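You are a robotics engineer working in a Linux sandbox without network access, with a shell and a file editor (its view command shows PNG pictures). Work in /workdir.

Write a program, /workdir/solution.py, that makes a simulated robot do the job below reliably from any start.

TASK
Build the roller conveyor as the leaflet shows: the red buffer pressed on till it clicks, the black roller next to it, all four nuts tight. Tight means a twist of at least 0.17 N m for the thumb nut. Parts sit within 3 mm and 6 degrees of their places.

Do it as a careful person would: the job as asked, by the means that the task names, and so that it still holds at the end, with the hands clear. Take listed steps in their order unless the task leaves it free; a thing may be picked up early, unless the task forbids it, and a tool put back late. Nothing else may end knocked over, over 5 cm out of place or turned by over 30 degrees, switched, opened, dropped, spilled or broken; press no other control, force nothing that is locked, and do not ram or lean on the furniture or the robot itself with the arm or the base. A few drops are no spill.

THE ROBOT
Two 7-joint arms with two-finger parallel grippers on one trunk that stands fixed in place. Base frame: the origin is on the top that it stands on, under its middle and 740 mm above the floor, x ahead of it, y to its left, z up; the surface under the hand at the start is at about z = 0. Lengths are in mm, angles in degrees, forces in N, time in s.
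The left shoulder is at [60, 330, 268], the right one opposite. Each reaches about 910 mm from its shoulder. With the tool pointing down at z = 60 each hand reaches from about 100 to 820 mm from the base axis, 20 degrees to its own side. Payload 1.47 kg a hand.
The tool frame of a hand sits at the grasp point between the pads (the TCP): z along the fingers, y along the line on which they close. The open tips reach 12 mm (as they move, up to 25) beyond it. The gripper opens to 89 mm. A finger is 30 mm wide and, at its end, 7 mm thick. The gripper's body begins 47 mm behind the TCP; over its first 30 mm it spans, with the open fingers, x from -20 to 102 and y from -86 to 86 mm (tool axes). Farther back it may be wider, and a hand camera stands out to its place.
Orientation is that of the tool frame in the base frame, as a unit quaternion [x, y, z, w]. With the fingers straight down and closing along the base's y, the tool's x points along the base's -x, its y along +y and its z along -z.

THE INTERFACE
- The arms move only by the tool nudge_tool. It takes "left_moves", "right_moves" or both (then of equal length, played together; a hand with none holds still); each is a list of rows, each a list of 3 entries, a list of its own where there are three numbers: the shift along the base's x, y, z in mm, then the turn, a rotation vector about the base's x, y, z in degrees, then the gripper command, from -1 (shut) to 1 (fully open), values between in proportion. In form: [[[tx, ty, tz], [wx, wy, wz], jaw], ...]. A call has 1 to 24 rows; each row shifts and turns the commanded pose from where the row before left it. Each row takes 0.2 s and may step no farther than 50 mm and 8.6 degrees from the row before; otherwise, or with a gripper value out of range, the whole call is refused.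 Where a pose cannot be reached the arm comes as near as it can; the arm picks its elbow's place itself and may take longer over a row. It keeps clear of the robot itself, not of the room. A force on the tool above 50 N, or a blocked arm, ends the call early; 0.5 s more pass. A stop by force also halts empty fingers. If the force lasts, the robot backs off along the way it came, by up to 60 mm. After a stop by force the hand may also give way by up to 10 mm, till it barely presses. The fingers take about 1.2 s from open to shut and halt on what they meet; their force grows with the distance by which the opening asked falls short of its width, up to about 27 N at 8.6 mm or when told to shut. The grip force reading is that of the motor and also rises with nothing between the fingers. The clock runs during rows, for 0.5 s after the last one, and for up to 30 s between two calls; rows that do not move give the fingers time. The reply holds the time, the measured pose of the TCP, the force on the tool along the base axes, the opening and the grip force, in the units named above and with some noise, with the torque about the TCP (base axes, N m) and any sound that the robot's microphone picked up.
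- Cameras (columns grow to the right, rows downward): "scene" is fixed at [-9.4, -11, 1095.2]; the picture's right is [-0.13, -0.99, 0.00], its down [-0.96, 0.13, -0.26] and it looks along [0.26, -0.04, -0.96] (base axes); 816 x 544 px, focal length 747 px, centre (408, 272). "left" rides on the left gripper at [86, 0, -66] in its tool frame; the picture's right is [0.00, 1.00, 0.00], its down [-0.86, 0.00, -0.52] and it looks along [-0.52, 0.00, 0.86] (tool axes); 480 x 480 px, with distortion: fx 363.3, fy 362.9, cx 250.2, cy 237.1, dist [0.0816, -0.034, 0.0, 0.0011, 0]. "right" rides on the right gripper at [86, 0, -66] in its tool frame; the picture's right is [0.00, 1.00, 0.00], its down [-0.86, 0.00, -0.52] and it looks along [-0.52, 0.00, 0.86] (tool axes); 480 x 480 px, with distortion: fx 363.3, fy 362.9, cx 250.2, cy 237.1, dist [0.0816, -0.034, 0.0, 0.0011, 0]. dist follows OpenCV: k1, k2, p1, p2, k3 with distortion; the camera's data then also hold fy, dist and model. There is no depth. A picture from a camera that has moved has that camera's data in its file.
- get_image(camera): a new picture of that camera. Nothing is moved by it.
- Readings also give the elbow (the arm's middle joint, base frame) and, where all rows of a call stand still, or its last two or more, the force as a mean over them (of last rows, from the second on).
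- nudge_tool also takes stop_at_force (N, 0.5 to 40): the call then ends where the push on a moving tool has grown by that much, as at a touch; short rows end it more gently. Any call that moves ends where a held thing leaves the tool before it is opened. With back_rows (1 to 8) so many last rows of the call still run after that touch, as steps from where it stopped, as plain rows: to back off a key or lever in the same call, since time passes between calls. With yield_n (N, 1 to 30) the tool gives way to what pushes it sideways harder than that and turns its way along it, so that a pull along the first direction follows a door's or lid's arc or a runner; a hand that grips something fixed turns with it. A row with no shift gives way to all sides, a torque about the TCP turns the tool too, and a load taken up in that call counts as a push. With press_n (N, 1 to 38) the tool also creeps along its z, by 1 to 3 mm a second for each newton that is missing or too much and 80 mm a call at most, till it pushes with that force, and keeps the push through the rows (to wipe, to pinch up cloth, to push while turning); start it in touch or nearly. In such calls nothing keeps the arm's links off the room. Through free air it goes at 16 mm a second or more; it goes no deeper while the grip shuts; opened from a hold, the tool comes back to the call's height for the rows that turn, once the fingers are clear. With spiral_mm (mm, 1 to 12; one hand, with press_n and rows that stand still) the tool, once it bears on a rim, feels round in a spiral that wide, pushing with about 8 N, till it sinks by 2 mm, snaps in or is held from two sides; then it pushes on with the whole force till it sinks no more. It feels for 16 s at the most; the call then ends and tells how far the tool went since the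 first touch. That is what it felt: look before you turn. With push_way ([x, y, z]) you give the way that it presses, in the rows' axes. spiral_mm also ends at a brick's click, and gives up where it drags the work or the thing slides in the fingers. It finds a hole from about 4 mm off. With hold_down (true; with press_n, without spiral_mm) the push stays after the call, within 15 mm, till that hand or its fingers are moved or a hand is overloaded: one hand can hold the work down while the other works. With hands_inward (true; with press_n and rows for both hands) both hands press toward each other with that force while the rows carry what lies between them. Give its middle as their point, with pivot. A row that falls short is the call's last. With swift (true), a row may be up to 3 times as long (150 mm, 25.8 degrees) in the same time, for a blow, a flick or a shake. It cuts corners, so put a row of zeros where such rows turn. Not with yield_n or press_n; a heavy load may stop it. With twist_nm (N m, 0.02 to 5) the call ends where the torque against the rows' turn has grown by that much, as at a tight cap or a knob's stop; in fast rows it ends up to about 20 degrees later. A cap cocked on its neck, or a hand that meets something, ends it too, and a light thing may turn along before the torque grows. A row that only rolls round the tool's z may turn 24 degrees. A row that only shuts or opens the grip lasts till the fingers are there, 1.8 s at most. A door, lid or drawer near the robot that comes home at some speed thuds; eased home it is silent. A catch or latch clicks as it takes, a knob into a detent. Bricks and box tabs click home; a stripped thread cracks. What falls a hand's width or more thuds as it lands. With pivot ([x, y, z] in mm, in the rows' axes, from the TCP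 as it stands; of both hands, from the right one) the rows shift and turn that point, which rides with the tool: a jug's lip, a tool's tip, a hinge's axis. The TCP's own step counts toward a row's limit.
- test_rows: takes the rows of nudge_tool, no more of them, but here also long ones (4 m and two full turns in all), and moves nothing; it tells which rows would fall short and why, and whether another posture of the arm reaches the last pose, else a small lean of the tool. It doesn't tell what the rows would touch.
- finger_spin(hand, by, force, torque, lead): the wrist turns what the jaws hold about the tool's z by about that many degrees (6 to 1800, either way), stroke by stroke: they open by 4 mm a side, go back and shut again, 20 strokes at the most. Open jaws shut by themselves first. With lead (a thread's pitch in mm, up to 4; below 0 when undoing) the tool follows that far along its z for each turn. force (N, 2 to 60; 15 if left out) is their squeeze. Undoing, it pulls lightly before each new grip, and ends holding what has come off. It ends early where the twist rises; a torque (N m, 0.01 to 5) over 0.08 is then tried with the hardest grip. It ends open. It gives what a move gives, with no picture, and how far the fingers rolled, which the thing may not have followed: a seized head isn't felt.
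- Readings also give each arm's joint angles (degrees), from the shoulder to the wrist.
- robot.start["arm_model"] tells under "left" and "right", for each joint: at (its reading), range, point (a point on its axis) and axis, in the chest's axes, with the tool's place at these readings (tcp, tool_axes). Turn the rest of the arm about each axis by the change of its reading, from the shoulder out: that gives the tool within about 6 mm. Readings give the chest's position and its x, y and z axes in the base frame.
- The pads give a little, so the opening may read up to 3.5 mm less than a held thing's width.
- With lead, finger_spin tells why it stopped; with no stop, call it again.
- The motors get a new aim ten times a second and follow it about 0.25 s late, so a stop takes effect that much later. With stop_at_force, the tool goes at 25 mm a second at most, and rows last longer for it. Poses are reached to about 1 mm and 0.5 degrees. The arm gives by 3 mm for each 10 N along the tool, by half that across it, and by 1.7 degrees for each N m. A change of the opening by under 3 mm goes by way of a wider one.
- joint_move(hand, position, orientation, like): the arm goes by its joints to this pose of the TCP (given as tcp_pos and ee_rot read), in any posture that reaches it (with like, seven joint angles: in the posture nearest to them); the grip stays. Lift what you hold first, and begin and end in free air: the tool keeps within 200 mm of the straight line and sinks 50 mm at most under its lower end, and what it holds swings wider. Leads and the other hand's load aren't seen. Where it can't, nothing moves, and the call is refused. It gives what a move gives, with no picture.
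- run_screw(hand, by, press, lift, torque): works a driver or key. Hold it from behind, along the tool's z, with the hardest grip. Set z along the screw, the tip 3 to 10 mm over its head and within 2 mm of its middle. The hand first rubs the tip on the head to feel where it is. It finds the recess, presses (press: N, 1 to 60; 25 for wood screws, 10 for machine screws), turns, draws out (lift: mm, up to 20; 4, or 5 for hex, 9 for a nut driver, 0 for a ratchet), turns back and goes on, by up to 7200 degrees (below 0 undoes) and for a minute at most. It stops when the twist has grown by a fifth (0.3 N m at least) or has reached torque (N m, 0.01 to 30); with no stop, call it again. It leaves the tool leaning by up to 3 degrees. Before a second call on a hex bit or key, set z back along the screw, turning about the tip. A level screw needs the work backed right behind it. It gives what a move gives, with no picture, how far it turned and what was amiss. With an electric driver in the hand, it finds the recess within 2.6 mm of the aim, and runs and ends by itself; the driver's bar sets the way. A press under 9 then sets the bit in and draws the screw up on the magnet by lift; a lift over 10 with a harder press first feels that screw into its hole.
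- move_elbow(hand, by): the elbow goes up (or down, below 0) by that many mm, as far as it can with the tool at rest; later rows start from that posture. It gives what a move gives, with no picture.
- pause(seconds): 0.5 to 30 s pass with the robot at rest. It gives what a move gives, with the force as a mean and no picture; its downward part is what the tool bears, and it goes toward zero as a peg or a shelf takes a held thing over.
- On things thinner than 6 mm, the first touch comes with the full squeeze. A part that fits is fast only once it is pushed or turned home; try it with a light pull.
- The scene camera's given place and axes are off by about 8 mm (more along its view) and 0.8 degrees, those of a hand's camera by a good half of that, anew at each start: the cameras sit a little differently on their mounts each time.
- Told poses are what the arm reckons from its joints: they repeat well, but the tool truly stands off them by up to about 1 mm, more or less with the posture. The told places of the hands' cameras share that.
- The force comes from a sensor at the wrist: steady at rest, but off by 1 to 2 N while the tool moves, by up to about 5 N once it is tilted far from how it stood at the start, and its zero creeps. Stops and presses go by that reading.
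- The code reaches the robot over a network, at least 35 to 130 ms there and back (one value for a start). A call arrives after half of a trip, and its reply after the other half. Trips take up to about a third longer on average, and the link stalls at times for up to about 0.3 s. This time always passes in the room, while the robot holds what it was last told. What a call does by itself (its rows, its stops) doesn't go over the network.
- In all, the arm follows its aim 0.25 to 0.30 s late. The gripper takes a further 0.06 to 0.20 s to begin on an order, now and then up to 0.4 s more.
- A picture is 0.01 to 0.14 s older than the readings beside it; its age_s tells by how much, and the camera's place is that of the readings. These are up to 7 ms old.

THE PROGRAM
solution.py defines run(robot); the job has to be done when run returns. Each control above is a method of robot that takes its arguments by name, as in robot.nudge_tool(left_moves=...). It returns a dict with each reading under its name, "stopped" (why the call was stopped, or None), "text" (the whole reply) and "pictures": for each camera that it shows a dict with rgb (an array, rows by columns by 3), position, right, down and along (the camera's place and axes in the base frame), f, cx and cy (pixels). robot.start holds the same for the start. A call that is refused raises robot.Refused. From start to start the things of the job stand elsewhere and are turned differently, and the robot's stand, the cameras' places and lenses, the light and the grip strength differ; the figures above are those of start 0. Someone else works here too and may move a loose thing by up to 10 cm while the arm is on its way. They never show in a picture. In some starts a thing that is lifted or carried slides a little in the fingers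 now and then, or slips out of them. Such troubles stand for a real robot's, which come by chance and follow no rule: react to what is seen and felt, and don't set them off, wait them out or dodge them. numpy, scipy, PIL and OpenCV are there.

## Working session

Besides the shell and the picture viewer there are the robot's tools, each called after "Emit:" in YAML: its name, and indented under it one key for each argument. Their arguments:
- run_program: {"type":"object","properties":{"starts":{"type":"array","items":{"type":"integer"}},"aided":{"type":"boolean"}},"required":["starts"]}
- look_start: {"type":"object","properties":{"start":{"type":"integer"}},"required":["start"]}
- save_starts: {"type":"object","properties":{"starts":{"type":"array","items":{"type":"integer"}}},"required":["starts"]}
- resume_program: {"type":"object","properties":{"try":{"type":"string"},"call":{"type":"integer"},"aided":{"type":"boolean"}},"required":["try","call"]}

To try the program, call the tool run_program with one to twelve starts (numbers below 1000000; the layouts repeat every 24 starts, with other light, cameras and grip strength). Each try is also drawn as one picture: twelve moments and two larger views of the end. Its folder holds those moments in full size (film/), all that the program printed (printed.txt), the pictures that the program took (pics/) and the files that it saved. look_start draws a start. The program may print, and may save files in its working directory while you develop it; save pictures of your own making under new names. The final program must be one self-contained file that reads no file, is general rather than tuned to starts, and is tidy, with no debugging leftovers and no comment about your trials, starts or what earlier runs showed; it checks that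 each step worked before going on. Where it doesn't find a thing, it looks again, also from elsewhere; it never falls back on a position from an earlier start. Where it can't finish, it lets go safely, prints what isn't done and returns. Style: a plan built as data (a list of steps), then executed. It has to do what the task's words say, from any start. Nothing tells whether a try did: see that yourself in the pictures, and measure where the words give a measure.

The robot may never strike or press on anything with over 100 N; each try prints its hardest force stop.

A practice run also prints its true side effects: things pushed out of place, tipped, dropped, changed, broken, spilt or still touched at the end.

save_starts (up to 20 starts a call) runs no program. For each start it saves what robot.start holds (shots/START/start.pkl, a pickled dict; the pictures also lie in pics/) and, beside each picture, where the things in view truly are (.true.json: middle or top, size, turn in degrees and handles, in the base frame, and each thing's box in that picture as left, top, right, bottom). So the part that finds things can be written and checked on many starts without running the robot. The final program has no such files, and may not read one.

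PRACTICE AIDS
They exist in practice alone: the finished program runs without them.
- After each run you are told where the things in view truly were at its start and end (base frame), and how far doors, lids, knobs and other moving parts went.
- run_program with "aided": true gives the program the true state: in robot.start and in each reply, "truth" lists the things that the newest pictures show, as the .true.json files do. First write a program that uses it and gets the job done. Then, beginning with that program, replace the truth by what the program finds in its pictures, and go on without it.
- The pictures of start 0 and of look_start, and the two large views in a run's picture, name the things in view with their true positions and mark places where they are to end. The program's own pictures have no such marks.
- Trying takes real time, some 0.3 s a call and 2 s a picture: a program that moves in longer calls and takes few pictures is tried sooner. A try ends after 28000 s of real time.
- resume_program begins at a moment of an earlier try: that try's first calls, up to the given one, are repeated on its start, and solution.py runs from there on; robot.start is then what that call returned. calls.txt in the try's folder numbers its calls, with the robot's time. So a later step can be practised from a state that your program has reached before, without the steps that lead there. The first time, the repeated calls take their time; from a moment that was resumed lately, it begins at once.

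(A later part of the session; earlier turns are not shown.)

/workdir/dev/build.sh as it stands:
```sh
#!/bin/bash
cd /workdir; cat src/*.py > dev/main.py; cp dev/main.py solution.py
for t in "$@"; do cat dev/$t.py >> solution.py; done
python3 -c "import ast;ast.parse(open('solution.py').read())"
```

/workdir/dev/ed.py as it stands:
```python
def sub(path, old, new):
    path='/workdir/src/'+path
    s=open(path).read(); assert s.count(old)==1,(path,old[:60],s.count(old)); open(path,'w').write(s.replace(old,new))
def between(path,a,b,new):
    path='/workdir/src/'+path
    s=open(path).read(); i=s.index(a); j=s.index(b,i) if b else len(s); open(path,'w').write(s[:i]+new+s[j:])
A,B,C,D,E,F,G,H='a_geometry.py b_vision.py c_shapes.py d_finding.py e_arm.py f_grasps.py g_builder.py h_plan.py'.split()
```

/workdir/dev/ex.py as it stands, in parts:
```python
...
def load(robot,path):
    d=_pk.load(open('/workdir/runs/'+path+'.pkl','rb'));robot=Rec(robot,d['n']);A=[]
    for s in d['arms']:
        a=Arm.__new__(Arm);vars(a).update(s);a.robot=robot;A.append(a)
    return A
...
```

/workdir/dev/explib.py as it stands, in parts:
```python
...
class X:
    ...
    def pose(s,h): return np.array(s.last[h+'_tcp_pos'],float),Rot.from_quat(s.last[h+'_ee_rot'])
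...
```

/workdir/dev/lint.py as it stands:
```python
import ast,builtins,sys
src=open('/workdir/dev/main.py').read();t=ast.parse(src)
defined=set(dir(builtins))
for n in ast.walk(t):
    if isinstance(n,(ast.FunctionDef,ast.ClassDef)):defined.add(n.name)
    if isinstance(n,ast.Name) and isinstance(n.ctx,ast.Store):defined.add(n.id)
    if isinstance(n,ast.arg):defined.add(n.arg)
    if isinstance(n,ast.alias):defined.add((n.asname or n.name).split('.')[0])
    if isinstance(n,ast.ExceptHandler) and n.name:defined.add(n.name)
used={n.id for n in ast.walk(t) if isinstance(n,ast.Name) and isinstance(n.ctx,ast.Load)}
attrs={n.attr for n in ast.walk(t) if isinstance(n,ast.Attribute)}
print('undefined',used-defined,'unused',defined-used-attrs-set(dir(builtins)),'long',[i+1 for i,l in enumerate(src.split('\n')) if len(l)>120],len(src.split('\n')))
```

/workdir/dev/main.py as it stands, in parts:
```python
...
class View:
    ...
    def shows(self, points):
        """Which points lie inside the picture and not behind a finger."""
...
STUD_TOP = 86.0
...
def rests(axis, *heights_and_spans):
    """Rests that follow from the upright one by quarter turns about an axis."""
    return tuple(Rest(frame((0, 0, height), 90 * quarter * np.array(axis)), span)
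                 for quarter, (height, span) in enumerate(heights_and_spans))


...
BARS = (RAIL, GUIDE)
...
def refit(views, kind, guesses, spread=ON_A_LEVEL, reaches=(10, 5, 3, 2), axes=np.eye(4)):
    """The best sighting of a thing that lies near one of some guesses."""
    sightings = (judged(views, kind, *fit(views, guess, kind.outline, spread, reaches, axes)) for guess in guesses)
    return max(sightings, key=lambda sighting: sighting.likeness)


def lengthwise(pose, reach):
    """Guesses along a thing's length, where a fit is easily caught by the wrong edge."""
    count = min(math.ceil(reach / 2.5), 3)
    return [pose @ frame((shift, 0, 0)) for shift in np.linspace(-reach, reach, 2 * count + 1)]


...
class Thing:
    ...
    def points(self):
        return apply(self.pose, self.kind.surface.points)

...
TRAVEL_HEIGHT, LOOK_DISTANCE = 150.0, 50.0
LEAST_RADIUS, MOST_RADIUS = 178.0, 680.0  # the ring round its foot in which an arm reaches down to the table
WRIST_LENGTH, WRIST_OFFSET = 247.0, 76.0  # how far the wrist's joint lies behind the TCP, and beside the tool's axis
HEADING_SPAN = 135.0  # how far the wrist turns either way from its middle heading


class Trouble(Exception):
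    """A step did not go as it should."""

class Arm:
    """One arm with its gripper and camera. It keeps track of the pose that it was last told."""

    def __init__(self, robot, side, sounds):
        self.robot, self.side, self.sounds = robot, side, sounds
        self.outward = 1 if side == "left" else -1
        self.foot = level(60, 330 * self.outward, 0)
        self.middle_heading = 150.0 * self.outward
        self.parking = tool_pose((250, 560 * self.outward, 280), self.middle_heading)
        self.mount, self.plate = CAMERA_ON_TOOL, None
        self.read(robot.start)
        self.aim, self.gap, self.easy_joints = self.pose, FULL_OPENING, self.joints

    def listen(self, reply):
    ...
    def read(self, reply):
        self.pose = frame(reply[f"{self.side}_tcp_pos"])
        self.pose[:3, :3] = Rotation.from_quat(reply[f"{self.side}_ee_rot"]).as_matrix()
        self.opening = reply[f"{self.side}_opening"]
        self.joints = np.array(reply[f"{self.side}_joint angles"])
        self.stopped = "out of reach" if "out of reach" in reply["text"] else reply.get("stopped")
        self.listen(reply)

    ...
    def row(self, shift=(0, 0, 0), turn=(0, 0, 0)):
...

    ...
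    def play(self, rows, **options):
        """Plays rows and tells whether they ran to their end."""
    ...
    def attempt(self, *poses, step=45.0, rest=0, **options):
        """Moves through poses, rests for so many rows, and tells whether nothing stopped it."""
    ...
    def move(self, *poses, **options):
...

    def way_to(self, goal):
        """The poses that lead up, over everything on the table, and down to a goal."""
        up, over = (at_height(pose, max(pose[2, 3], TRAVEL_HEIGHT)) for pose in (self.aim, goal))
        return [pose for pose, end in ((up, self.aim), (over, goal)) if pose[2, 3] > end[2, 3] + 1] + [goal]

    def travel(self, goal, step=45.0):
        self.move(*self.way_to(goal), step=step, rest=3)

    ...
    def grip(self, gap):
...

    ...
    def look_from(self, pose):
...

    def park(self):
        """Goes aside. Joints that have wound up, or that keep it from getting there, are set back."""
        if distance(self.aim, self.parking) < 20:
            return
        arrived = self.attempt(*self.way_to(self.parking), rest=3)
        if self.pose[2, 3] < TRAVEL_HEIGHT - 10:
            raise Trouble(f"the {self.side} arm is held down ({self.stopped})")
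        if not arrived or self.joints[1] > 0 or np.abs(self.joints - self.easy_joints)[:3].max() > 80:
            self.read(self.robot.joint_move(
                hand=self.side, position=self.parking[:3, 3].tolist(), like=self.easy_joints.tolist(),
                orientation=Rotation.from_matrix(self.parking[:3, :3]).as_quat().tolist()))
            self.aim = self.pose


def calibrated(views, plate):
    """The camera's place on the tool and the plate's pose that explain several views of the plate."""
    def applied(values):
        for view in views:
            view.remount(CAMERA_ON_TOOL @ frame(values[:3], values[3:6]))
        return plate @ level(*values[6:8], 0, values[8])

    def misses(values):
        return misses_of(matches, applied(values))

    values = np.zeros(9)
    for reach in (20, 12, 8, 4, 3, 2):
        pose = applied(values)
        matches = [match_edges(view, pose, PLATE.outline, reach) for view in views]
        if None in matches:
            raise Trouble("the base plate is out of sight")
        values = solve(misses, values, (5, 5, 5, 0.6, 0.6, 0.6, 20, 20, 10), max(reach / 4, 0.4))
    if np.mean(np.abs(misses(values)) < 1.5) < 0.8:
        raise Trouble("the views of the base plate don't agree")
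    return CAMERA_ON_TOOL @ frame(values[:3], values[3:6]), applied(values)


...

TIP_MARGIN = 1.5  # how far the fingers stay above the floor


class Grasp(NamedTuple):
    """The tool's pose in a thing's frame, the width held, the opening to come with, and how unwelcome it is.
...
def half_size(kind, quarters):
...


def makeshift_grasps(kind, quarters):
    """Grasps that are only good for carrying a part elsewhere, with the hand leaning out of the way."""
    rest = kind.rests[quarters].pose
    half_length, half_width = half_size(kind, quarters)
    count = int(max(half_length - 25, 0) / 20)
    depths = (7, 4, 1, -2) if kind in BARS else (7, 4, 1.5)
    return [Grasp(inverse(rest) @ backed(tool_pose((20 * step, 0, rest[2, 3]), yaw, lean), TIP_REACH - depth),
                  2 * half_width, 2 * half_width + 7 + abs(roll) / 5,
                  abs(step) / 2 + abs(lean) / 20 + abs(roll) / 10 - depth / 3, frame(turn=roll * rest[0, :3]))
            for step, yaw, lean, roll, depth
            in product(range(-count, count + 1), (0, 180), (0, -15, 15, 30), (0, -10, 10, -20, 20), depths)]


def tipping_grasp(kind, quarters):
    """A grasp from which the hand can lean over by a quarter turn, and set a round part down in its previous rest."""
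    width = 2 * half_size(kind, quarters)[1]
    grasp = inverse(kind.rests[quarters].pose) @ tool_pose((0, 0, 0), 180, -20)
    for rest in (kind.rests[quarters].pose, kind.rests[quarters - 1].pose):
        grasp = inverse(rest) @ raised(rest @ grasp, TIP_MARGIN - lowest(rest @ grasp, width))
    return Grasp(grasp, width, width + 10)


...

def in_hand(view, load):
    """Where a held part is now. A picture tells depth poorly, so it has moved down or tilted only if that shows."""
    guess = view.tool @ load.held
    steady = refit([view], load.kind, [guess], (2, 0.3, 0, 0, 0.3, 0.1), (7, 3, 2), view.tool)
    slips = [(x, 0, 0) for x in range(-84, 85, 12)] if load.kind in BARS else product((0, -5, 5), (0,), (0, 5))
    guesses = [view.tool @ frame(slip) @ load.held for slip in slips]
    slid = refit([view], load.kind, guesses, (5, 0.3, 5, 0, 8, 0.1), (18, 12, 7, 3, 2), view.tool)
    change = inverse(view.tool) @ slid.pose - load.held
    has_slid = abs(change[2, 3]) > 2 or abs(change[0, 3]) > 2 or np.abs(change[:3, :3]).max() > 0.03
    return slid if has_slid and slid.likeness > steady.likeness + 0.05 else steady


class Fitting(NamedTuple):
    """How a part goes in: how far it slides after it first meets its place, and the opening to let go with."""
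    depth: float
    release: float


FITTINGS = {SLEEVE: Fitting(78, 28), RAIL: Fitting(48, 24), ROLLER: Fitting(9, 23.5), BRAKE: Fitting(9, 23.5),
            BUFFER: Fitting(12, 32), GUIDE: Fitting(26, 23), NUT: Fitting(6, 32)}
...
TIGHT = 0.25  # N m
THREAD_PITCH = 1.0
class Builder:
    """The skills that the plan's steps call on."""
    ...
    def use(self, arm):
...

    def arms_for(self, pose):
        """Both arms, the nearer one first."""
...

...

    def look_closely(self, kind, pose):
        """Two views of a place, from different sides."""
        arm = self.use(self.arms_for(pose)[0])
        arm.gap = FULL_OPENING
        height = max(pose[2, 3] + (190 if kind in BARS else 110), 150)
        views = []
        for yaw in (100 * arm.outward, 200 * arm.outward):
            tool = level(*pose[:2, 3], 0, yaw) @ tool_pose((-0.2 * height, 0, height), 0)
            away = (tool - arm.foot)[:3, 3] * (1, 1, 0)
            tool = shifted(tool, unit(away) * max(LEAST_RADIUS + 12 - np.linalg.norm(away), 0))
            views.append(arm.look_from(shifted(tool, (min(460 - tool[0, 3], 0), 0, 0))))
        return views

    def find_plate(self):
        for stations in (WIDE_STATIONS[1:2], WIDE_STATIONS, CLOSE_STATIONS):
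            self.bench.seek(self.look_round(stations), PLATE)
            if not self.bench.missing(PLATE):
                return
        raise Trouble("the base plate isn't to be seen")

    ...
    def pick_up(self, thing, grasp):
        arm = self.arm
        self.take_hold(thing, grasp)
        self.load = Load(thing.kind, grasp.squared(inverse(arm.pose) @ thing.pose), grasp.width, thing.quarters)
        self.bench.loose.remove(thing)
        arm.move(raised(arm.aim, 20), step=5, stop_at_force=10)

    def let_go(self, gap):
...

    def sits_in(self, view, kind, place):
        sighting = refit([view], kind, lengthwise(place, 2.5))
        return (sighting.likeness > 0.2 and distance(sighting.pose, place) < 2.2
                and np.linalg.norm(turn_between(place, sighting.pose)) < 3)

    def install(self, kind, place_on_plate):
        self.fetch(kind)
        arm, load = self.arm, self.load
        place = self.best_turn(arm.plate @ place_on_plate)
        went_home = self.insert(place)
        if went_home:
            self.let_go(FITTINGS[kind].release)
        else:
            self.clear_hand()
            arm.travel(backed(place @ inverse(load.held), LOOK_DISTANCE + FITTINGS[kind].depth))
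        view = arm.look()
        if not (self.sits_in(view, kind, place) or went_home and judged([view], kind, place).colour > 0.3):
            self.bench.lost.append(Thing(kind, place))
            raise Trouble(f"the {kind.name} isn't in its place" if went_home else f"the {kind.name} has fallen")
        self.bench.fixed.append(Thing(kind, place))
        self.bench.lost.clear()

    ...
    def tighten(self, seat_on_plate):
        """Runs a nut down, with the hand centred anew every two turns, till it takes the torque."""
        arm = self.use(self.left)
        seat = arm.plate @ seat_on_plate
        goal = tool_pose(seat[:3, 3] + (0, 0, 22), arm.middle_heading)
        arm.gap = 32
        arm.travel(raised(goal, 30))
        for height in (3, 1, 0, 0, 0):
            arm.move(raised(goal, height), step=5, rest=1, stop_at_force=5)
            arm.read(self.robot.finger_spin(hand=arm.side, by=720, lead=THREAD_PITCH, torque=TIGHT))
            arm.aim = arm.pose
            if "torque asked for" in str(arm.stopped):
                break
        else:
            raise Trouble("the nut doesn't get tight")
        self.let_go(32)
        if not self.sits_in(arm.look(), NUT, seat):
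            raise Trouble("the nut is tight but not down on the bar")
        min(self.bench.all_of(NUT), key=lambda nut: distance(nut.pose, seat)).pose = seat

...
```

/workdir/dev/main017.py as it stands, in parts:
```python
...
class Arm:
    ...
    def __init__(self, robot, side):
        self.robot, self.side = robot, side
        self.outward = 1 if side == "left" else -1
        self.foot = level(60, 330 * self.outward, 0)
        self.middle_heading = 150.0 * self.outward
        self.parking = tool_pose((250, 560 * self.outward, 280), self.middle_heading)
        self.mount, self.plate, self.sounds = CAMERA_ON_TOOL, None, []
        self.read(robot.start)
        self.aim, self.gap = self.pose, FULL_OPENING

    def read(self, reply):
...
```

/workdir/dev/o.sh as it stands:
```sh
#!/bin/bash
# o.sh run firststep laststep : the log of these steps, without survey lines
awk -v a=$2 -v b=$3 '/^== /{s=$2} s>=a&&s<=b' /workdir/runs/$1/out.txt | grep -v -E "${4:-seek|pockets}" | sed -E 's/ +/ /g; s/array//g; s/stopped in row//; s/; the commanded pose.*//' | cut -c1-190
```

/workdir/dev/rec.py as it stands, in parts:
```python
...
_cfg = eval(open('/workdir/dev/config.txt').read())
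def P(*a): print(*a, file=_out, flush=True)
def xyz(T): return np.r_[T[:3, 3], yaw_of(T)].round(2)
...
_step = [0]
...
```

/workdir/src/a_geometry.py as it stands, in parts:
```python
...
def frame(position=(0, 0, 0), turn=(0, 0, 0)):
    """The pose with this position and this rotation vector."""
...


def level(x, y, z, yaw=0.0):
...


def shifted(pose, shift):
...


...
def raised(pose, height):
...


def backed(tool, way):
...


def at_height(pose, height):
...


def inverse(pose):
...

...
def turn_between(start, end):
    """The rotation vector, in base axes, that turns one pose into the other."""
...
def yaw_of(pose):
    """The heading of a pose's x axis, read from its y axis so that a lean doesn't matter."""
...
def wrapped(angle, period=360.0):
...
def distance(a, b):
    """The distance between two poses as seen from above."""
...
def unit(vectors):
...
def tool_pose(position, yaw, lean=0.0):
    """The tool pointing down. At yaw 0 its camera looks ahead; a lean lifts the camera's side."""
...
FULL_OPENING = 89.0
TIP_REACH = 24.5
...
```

```bash
cd /workdir && for s in 31 34 37; do echo "--- $s"; grep -E "^==|left the tool|IDENT|TRACES|SET DOWN|PASSED|!!!|HEARD|SLID" runs/018_start$s/out.txt | awk '/^== /{h=$0;p=0;if($2>=21&&$2!=22)exit;next} {if(!p)print h; p=1; print}' | sed -E 's/ +/ /g; s/stopped in row//; s/the held thing left the tool.*measured//' | cut -c1-200 | grep -v "^--"; done
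```

```text
--- 31
== 7 leg sleeve 4 of 4 call 88 clock 171.0 wall 229
 HEARD thud
 STOP 95  21 (left hand):  [256.2, -72.6, 143.3]
!!! leg sleeve 4 of 4: the leg sleeve has fallen
 TRACES leg sleeve 16.2 [(28, 254, 28, 23, 0, 0.69), (27, 254, 28, 23, 0, 0.49), (28, 264, 29, 70, 0, 0.4), (27, 341, 171, 70, 0, 0.38), (27, 135, 360, 9, 26, 0.34), (28, 379, 167, 9, 179, 0.33)]
 IDENT leg sleeve [30, 31] [254. 28. 23. -0.] -> ([253.1, 28.4, 23.0, 0.0], 'q', 0, 'tilt', 0.0, [0.95, 0.83, 1.0]) 6.5
== 8 side rail 1 of 2 call 125 clock 272.0 wall 371
!!! side rail 1 of 2: the side rail isn't where it was
 TRACES side rail 26.8 [(36, 407, -165, 11, 92, 0.98), (37, 443, -73, 11, 91, 0.98), (36, 443, -74, 11, 91, 0.89), (37, 443, -73, 11, -89, 0.84), (36, 407, -165, 11, -88, 0.82), (37, 443, -109, 11, 91
 IDENT side rail [39, 40] [ 407. -165. 11. 92.] -> ([407.2, -165.3, 11.0, 91.7], 'q', 0, 'tilt', 0.0, [0.99, 0.87, 1.0]) 13.0
 IDENT side rail [41, 42] [443. -73. 11. 91.] -> ([442.5, -73.8, 11.0, 91.0], 'q', 0, 'tilt', 0.0, [0.99, 0.86, 1.0]) 13.4
== 14 steel roller 5 of 5 call 249 clock 530.3 wall 759
 STOP 266  11 (right hand):  [270.8, -234.3, 150.5]
!!! steel roller 5 of 5: the steel roller has fallen
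 STOP 286  1 (right hand):  [260.7, -331.7, 55.2]
!!! steel roller 5 of 5: the steel roller has fallen
== 16 red buffer on its post call 332 clock 687.2 wall 952
 HEARD snap
== 19 guide bar 2 of 2 call 379 clock 768.6 wall 1073
 STOP 387  9 (left hand):  o [419.5, 237.2, 150.3]
!!! guide bar 2 of 2: the guide bar has fallen
 TRACES guide bar 11.6 [(89, 480, 217, 8, 94, 0.4), (90, 480, 218, 8, 94, 0.35), (90, 480, 218, 7, 94, 0.25), (89, 480, 217, 7, 94, 0.15), (90, 483, 173, 8, 94, 0.14), (89, 481, 200, 7, 94, 0.14)]
 IDENT guide bar [92, 93] [480. 217. 8. 94.] -> ([481.1, 217.2, 9.7, 94.6], 'q', 1, 'tilt', 28.7, [0.94, 0.91, 1.0]) 5.3
 SET DOWN 1 [450. 220. 8. 90.] tool [450.1 220.8 79.5 89.84] [ 30.4 2.6 -14.7 141.6 0.8 35.8 -75. ] 0.3
 PASSED right 16.0
 SET DOWN 0 [410. -80. 7. 90.] tool [ 410.5 -141.8 78.6 -89.84] [ 128.2 -8.8 -100.8 142.7 -14.6 36.5 -51.2] 0.3
 v97 held [-39.74 0. 23.24] -> [-39.71 0.38 27.96] [ 0. 3.33 -0.06] [0.73 0.85 0.75] 16.0 SLID
--- 34
== 9 side rail 2 of 2 call 124 clock 235.6 wall 314
 HEARD thud
 STOP 131  13 (right hand):  [298.1, 56.6, 149.1]
!!! side rail 2 of 2: the side rail has fallen
 TRACES side rail 24.3 [(34, 393, -47, 11, 90, 0.97), (34, 393, -47, 11, -90, 0.91), (33, 393, -47, 11, 90, 0.73), (34, 393, -83, 11, 90, 0.59), (33, 393, -83, 11, 90, 0.55), (34, 393, -11, 11, 90, 0.
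 IDENT side rail [36, 37] [393. -47. 11. 90.] -> ([393.3, -46.6, 11.0, 90.4], 'q', 0, 'tilt', 0.0, [0.98, 0.87, 1.0]) 14.8
 SET DOWN 0 [430. -60. 11. 90.] tool [430.2 -61.3 78. -90.16] [141.9 -48.9 -99.2 125.9 -58.1 61.1 -14. ] 0.3
== 14 steel roller 5 of 5 call 256 clock 515.6 wall 762
 STOP 263  1 (right hand):  [259.3, -291.5, 55.2]
!!! steel roller 5 of 5: the steel roller has fallen
== 16 red buffer on its post call 309 clock 611.8 wall 889
 HEARD snap
== 19 guide bar 2 of 2 call 348 clock 673.5 wall 973
 v75 held [-80.08 0. 23.03] -> [-80.17 0.25 29.25] [0. 3.41 0.05] [0.89 0.75 0.55] 15.9 SLID
--- 37
== 4 leg sleeve 1 of 4 call 37 clock 74.1 wall 122
 STOP 44  2 (left hand):  o [290.9, 293.7, 67.3]
!!! leg sleeve 1 of 4: the leg sleeve has fallen
== 9 side rail 2 of 2 call 141 clock 286.8 wall 379
 HEARD thud
 STOP 148  10 (right hand):  [375.5, -5.7, 150.2]
!!! side rail 2 of 2: the side rail has fallen
 TRACES side rail 28.2 [(38, 472, -117, 11, 91, 0.97), (38, 472, -117, 11, -89, 0.87), (39, 472, -117, 11, 91, 0.84), (38, 471, -81, 11, 91, 0.61), (38, 472, -153, 11, 91, 0.54), (39, 471, -81, 11, 91
 IDENT side rail [41, 42] [ 472. -117. 11. 91.] -> ([471.5, -117.9, 11.0, 90.9], 'q', 0, 'tilt', 0.0, [0.94, 0.86, 1.0]) 12.3
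 STOP 170  13 (right hand):  [307.8, 45.3, 151.2]
!!! side rail 2 of 2: the side rail has fallen
 TRACES side rail 29.5 [(46, 411, -72, 11, 85, 0.97), (46, 411, -72, 11, -95, 0.84), (45, 412, -72, 11, 85, 0.82), (45, 412, -73, 11, -95, 0.71), (46, 408, -108, 11, 85, 0.61), (45, 415, -37, 11, 85, 
 IDENT side rail [48, 49] [411. -72. 11. 85.] -> ([410.8, -72.7, 11.0, 85.0], 'q', 0, 'tilt', 0.0, [0.98, 0.84, 1.0]) 13.3
== 12 steel roller 3 of 5 call 238 clock 546.2 wall 816
 v62 held [-0.54 0. 16.4 ] -> [ 2.61 0. 16.13] [0. 0.35 0.11] [0.69 0.82 1. ] 19.2 SLID
== 16 red buffer on its post call 311 clock 668.7 wall 983
 HEARD snap
```

```bash
cd /workdir && dev/o.sh 018_start26 8 8 'seek|pockets' | cut -c1-150 | awk 'NR<=14 || NR>30' | head -40; dev/o.sh 018_start26 27 31 'JOINT|recover|surveyed|spin|STOP|leaflet|cradle|side rail|guide' | cut -c1-170 | tail -14; grep -h "refit thumb nut .* 82\. " runs/018_*/out.txt | sed -E 's/ +/ /g' | cut -c1-100
```

```text
== 8 side rail 1 of 2 call 113 clock 226.4 wall 291
 grasp 6 ('right', 'side rail', ([464.64, -35.2 , 29. , -89.2 ]), 'tilt', 0.0, 0.0) 0.3
 v31 refit side rail [464.77 -75.71 11. -89.18] d [-0.4 -0.5] [0.61 0.91 0.88]
 hold [463.8 -35.9 28.3 -89.19] 16.0
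 v32 held [-39.85 0. 17.24] -> [-3.57 0.15 17.48] [-0. 0.05 0. ] [0.75 0.85 0.46] 16.0 SLID
 lower False off [ 0.12 -0.17 48.02] 0.08 goal [347.18 48.77 66.48 -90. ]
 v33 held [-3.57 0.15 17.48] -> [-3.61 0.15 17.48] [-0. -0.13 0.01] [0.75 0.84 0.46] 16.0 
 lower False off [ 0.13 0.52 47.62] -0.18 goal [347.17 48.78 66.48 -89.98]
 v34 held [-3.61 0.15 17.48] -> [-3.57 0.17 17.48] [-0. 0.02 0.02] [0.75 0.86 0.46] 16.0 
 lower False off [-0.16 -0.24 48.02] 0.13 goal [347.16 47.84 66.48 -89.96]
 v35 held [-3.57 0.17 17.48] -> [-3.6 0.14 17.48] [ 0. -0.1 0.02] [0.75 0.87 0.46] 16.0 
 lower False off [-0.29 0.25 48.11] 0.02 goal [347.19 49.65 66.49 -89.94]
 v36 held [-3.6 0.14 17.48] -> [-3.62 0.15 17.48] [-0. -0.05 -0.02] [0.72 0.84 0.46] 16.0 
 lower False off [ 0.02 -0.05 47.01] -0.04 goal [347.98 48.75 66.49 -89.96]
 v45 held [-3.42 0.09 17.48] -> [-3.45 0.09 17.48] [-0. -0.07 -0. ] [0.75 0.88 0.46] 16.0 
 lower False off [ 0.17 -0.16 47.6 ] 0.08 goal [348.23 48.96 66.6 -89.91]
!!! side rail 1 of 2: the side rail doesn't go into its place
 recover1 call 212
 SET DOWN 0 [190. 40. 11. -90.] tool [189.9 40.7 99.4 -89.83] [162.1 -73.9 -81. 138.4 -73.7 81.9 30.8] 0.3
 TRACES side rail 27.4 [(46, 390, -144, 11, 90, 0.98), (46, 390, -144, 11, -90, 0.84), (46, 390, -108, 11, 90, 0.57), (46, 390, -180, 11, 90, 0.54), (
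 IDENT side rail [49, 50] [ 390. -144. 11. 90.] -> ([389.9, -143.5, 11.0, 89.9], 'q', 0, 'tilt', 0.0, [0.96, 0.9, 0.99]) 11.7
 IDENT side rail [51, 52] [185. 5. 11. -91.] -> ([188.1, 4.6, 23.3, 90.0], 'q', 0, 'tilt', 6.5, [0.87, 0.98, 0.99]) 12.3
 surveyed1 call 234
 grasp 6 ('right', 'side rail', ([ 389.97, -118.48, 29. , -90.12]), 'tilt', 0.0, 1.0) 0.1
 v53 refit side rail [ 389.89 -143.35 11. -90.16] d [-0. 0.1] [0.84 0.93 0.89]
 hold [ 390.2 -118.6 28.9 -90.08] 16.0
 v54 held [-24.83 0. 17.8 ] -> [-24.58 0.08 17.8 ] [-0. -0.06 0.11] [0.64 0.79 0.46] 16.0 
 lower True off [ 0.01 0.15 -0.02] 0.04 goal [347.19 69.75 66.82 -89.88]
 v55 refit side rail [347.34 45.08 49. -89.81] d [ 0. -0.1] [0.74 0.92 0.86]
!!! thumb nut 4 tight: the left arm was stopped (out of reach)
!!! thumb nut 4 tight: the left arm was stopped (out of reach)
== 28 hand empty call 701 clock 1911.2 wall 2771
== 29 peg board back in its place call 701 clock 1911.2 wall 2771
!!! peg board back in its place: the peg board isn't to be seen
 seek peg board [133, 134, 135] [[309.4, 343.3, 0.0, 14.6]] missing 0 []
 grasp 6 ('left', 'peg board', ([284.26, 336.71, 33. , 104.62]), 'tilt', 0.0, 0.0) 0.1
 v136 refit peg board [309.84 344.72 0. 104.68] d [0.4 1.4] [0.58 0.97 0.91]
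 hold [284.8 337.9 33.1 104.54] 56.8
 v137 refit peg board [281.35 337.8 0. 104.63] d [ 0. -1.2] [0.98 0.99 1. ]
 hold [ 325.9 -256.7 34.4 -104.79] 12.0
== 31 hands clear call 733 clock 1982.3 wall 2874
!!! Not done: thumb nut 4 tight
END clock 1985.8 wall 2877
 v95 refit thumb nut [347.01 163.05 82. -89.85] d [ 0.4 -0.5] [0.63 0.76 1. ]
 v105 refit thumb nut [347.13 -72.27 82. -89.87] d [-0.1 0.1] [0.48 0.87 1. ]
 v122 refit thumb nut [255.1 163.27 82. -90.3 ] d [ 0.5 -0.1] [0.55 0.77 1. ]
 v105 refit thumb nut [348.13 162.92 82. -89.91] d [ 0.1 -0.3] [0.65 0.78 1. ]
 v115 refit thumb nut [348.2 -73.09 82. -85.97] d [ 0.1 -0.3] [0.65 0.84 1. ]
 v119 refit thumb nut [348.09 -72.74 82. -90.22] d [-0. 0.] [0.56 0.83 1. ]
 v132 refit thumb nut [256.41 163.16 82. -90.1 ] d [ 0.4 -0. ] [0.65 0.62 1. ]
 v146 refit thumb nut [256.01 -72.96 82. -89.56] d [-0.1 -0.2] [0.65 0.72 1. ]
 v83 refit thumb nut [347.37 162.42 82. -90.81] d [ 0.4 -0.9] [0.65 0.79 1. ]
 v96 refit thumb nut [346.78 -73.22 82. -90.56] d [-0.1 -0.5] [0.53 0.84 1. ]
 v108 refit thumb nut [255.42 162.82 82. -94.93] d [ 0.5 -0.5] [0.67 0.64 1. ]
 v112 refit thumb nut [255.05 162.65 82. -90.02] d [ 0.1 -0.7] [0.64 0.62 1. ]
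 v122 refit thumb nut [254.63 -73.03 82. -91.59] d [-0.2 -0.4] [0.43 0.8 1. ]
 v89 refit thumb nut [348.25 162.22 82. -91.57] d [ 0.1 -0.5] [0.63 0.74 1. ]
 v109 refit thumb nut [348.35 -73.6 82. -89.1 ] d [ 0.2 -0.3] [0.65 0.8 1. ]
 v126 refit thumb nut [255.96 162.04 82. -89.62] d [-0.1 -0.6] [0.68 0.63 1. ]
 v139 refit thumb nut [255.81 -73.51 82. -89.84] d [-0.4 -0.2] [0.35 0.76 1. ]
 v74 refit thumb nut [347.7 162.72 82. -89.22] d [ 0.2 -0.7] [0.61 0.84 1. ]
 v85 refit thumb nut [347.66 -72.86 82. -90.62] d [-0.2 -0.3] [0.51 0.83 1. ]
 v98 refit thumb nut [255.76 163. 82. -88.8 ] d [ 0.2 -0.3] [0.67 0.64 1. ]
 v109 refit thumb nut [255.8 -73.12 82. -90.03] d [-0.1 -0.4] [0.65 0.71 1. ]
 v76 refit thumb nut [347.73 163.22 82. -88.65] d [ 0.1 -0.3] [0.7 0.71 1. ]
 v92 refit thumb nut [347.76 -72.83 82. -89.96] d [-0. -0.4] [0.47 0.84 1. ]
 v105 refit thumb nut [255.58 163.27 82. -89.85] d [-0.1 -0.2] [0.58 0.64 1. ]
 v115 refit thumb nut [255.99 -72.41 82. -89.97] d [0.2 0.1] [0.62 0.64 1. ]
```

```bash
cd /workdir/dev && python3 - <<'EOF'
from ed import *
between(E,'    def way_to(','    def travel(','''    def way_to(self, goal):
        """The poses that lead up, over everything on the table, and down to a goal."""
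        up, over = (cleared(tool) for tool in (self.aim, goal))
        return [pose for pose, end in ((up, self.aim), (over, goal)) if pose[2, 3] > end[2, 3] + 1] + [goal]

''')
sub(E,'''class Arm:
''','''def cleared(tool):
    """A tool pose brought to the height for travelling: back along its axis, or straight up if that is flat."""
    rise = max(TRAVEL_HEIGHT - tool[2, 3], 0)
    return backed(tool, rise / -tool[2, 2]) if tool[2, 2] < -0.7 else raised(tool, rise)


class Arm:
''')
sub(E,'''        self.aim, self.gap, self.easy_joints = self.pose, FULL_OPENING, self.joints
''','''        self.aim, self.gap = self.pose, FULL_OPENING
''')
sub(E,'''HEADING_SPAN = 135.0  # how far the wrist turns either way from its middle heading
''','''HEADING_SPAN = 135.0  # how far the wrist turns either way from its middle heading
PARKED_JOINTS = (45.0, -80.0, -45.0, 133.0, -50.0, 113.0, -25.0)
''')
between(E,'    def park(self)','def calibrated(','''    def park(self):
        """Goes aside. Joints that have wound up, or that keep it from getting there, are set back high in the air."""
        if distance(self.aim, self.parking) < 20:
            return
        arrived = self.attempt(*self.way_to(self.parking), rest=3)
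        if arrived and np.abs(self.joints - PARKED_JOINTS)[:3].max() < 80:
            return
        self.attempt(at_height(self.aim, self.parking[2, 3]), rest=2)
        if self.pose[2, 3] < self.parking[2, 3] - 30:
            raise Trouble(f"the {self.side} arm doesn't get up ({self.stopped})")
        self.read(self.robot.joint_move(hand=self.side, position=self.parking[:3, 3].tolist(), like=list(PARKED_JOINTS),
                                        orientation=Rotation.from_matrix(self.parking[:3, :3]).as_quat().tolist()))
        self.aim = self.pose

    def screw_down(self, turn, pitch, torque):
        """Turns a nut stroke by stroke, brings the open hand round again, and tells whether the torque was reached."""
        yaw, wrist = yaw_of(self.pose), self.joints[-1]
        self.read(self.robot.finger_spin(hand=self.side, by=turn, lead=pitch, torque=torque))
        tight = "torque asked for" in str(self.stopped)
        back = (wrist - self.joints[-1]) * self.outward
        back += wrapped(yaw - yaw_of(self.pose) - back)
        count = int(abs(back) / 23) + 1
        self.play([self.row(turn=(0, 0, back / count))] * count + [self.row()] * 2)
        self.aim = self.pose
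        return tight


''')
between(G,'        for height in (3, 1, 0, 0, 0):','        else:\n            raise Trouble("the nut doesn','''        for height in (3, 1, 0, 0, 0):
            arm.move(raised(goal, height), step=5, rest=1, stop_at_force=5)
            if arm.screw_down(720, THREAD_PITCH, TIGHT):
                break
''')
between(G,'    def sits_in(','    def install(','''    def sits_in(self, view, kind, place):
        sighting = refit([view], kind, lengthwise(place, 2.5))
        turn = np.linalg.norm(turn_between(place, sighting.pose)) if kind.rests[0].span else 0
        return sighting.likeness > 0.2 and distance(sighting.pose, place) < 2.2 and turn < 3

''')
between(G,'    def look_closely(','    def find_plate(','''    def look_closely(self, kind, pose):
        """Two views of a place, from different sides."""
        arm = self.use(self.arms_for(pose)[0])
        arm.gap = FULL_OPENING
        height = max(pose[2, 3] + (190 if kind in BARS else 110), TRAVEL_HEIGHT)

        def standpoint(yaw):
            tool = level(*pose[:2, 3], 0, yaw * arm.outward) @ tool_pose((-0.2 * height, 0, height), 0)
            away = (tool - arm.foot)[:3, 3] * (1, 1, 0)
            tool = shifted(tool, unit(away) * max(LEAST_RADIUS + 25 - np.linalg.norm(away), 0))
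            return shifted(tool, (min(460 - tool[0, 3], 0), 0, 0))

        standpoints = filter(arm.reaches, map(standpoint, (100, 200, 150, 50)))
        return [arm.look_from(tool) for tool in islice(standpoints, 2)]

''')
sub(G,'''        arm.move(raised(arm.aim, 20), step=5, stop_at_force=10)
''','''        lift = STUD_TOP + 25 - thing.points[:, 2].min() if thing.stray else 20
        arm.move(raised(arm.aim, lift), step=5, stop_at_force=10)
''')
between(F,'def makeshift_grasps(','def tipping_grasp(','''def makeshift_grasps(kind, quarters):
    """Grasps that are only good for carrying a part elsewhere: across it or by its ends, leaning out of the way."""
    rest = kind.rests[quarters].pose
    half_length, half_width = half_size(kind, quarters)
    count = int(max(half_length - 25, 0) / 20)
    sides = [(yaw, 2 * half_width) for yaw in (0, 180)]
    if abs(half_length - half_width) > 1 and not count:
        sides += [(yaw, 2 * half_length) for yaw in (90, 270)]
    depths = (7, 4, 1.5, -2) if kind in BARS else (7, 4, 1.5)
    grasps = []
    for step, (yaw, width), lean, roll in product(range(-count, count + 1), sides, (0, -15, 15, 30), ROLLS):
        tool = inverse(rest) @ tool_pose((20 * step, 0, rest[2, 3]), yaw, lean)
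        axis = inverse(rest)[:3, :3] @ level(0, 0, 0, yaw)[:3, 0]
        flat = yaw % 180 or not quarters % 2 and not count
        grasps += [Grasp(backed(tool, TIP_REACH - depth), width, width + 7 + abs(roll) / 5,
                         abs(step) / 2 + abs(lean) / 20 + abs(roll) / 10 - depth / 3, frame(turn=roll * axis))
                   for depth in ((7, 4, 1.5, -2) if flat else depths)]
    return grasps


''')
sub(F,'''TIP_MARGIN = 1.5  # how far the fingers stay above the floor
''','''TIP_MARGIN = 1.5  # how far the fingers stay above the floor
ROLLS = (0, -10, 10, -20, 20)
''')
between(F,'def in_hand(','class Fitting(','''def in_hand(view, load):
    """Where a held part is now. A picture tells depth poorly, so it has moved down or tilted only if that shows."""
    def after(slips):
        guesses = [view.tool @ frame(slip) @ load.held for slip in slips]
        return refit([view], load.kind, guesses, (5, 0.3, 5, 0, 8, 0.1), (18, 12, 7, 3, 2), view.tool)

    steady = refit([view], load.kind, [view.tool @ load.held], (2, 0.3, 0, 0, 0.3, 0.1), (7, 3, 2), view.tool)
    slid = after(product((0, -5, 5), (0,), (0, 5)))
    if max(steady.likeness, slid.likeness) < 0.25 and load.kind in BARS:
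        slid = after(product(range(-96, 97, 12), (0,), (0,)))
    change = inverse(view.tool) @ slid.pose - load.held
    has_slid = abs(change[2, 3]) > 2 or abs(change[0, 3]) > 2 or np.abs(change[:3, :3]).max() > 0.03
    return slid if has_slid and slid.likeness > steady.likeness + 0.05 else steady


''')
EOF
cat > inject.py <<'EOF'
# drops parts on purpose: once for each step in _cfg['drop'] (or any step, with chance _cfg['p'])
_rng = _random.Random()
_dropped = set()
_insert = Builder.insert
def _insert2(self, place):
    i = _step[0]; arm = self.arm; load = self.load
    if i not in _dropped:
        _dropped.add(i)
        if i in _cfg.get('drop', range(99)) and _rng.random() < _cfg.get('p', 1):
            goal = raised(place @ inverse(load.held), FITTINGS[load.kind].depth + 14)
            rows = arm.rows(arm.way_to(goal), 30)
            k = _rng.randint(int(_cfg.get('lo', 0.2) * len(rows)), int(_cfg.get('hi', 0.9) * len(rows)))
            jaw = 2 * (load.width + 14) / FULL_OPENING - 1
            rows = rows[:k] + [[a, b, jaw] for a, b, _ in rows[k:k + 5]]
            arm.play(rows + [[[0, 0, 0], [0, 0, 0], jaw]] * 4); arm.aim = arm.pose
            P('   INJECT', load.kind.name, k, len(rows), xyz(arm.pose)); arm.grip(0)
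            return False
    return _insert(self, place)
Builder.insert = _insert2
EOF
cd ..; dev/build.sh rec; python3 dev/lint.py; echo "dict(hook='inject',p=0.6,lo=0.35,hi=0.85,only=[*range(21),22,24,26,28,29,30,31])" > dev/config.txt
```

```text
undefined set() unused {'POST_SHOULDER', '__init__', '_', 'run'} long [] 1662
```

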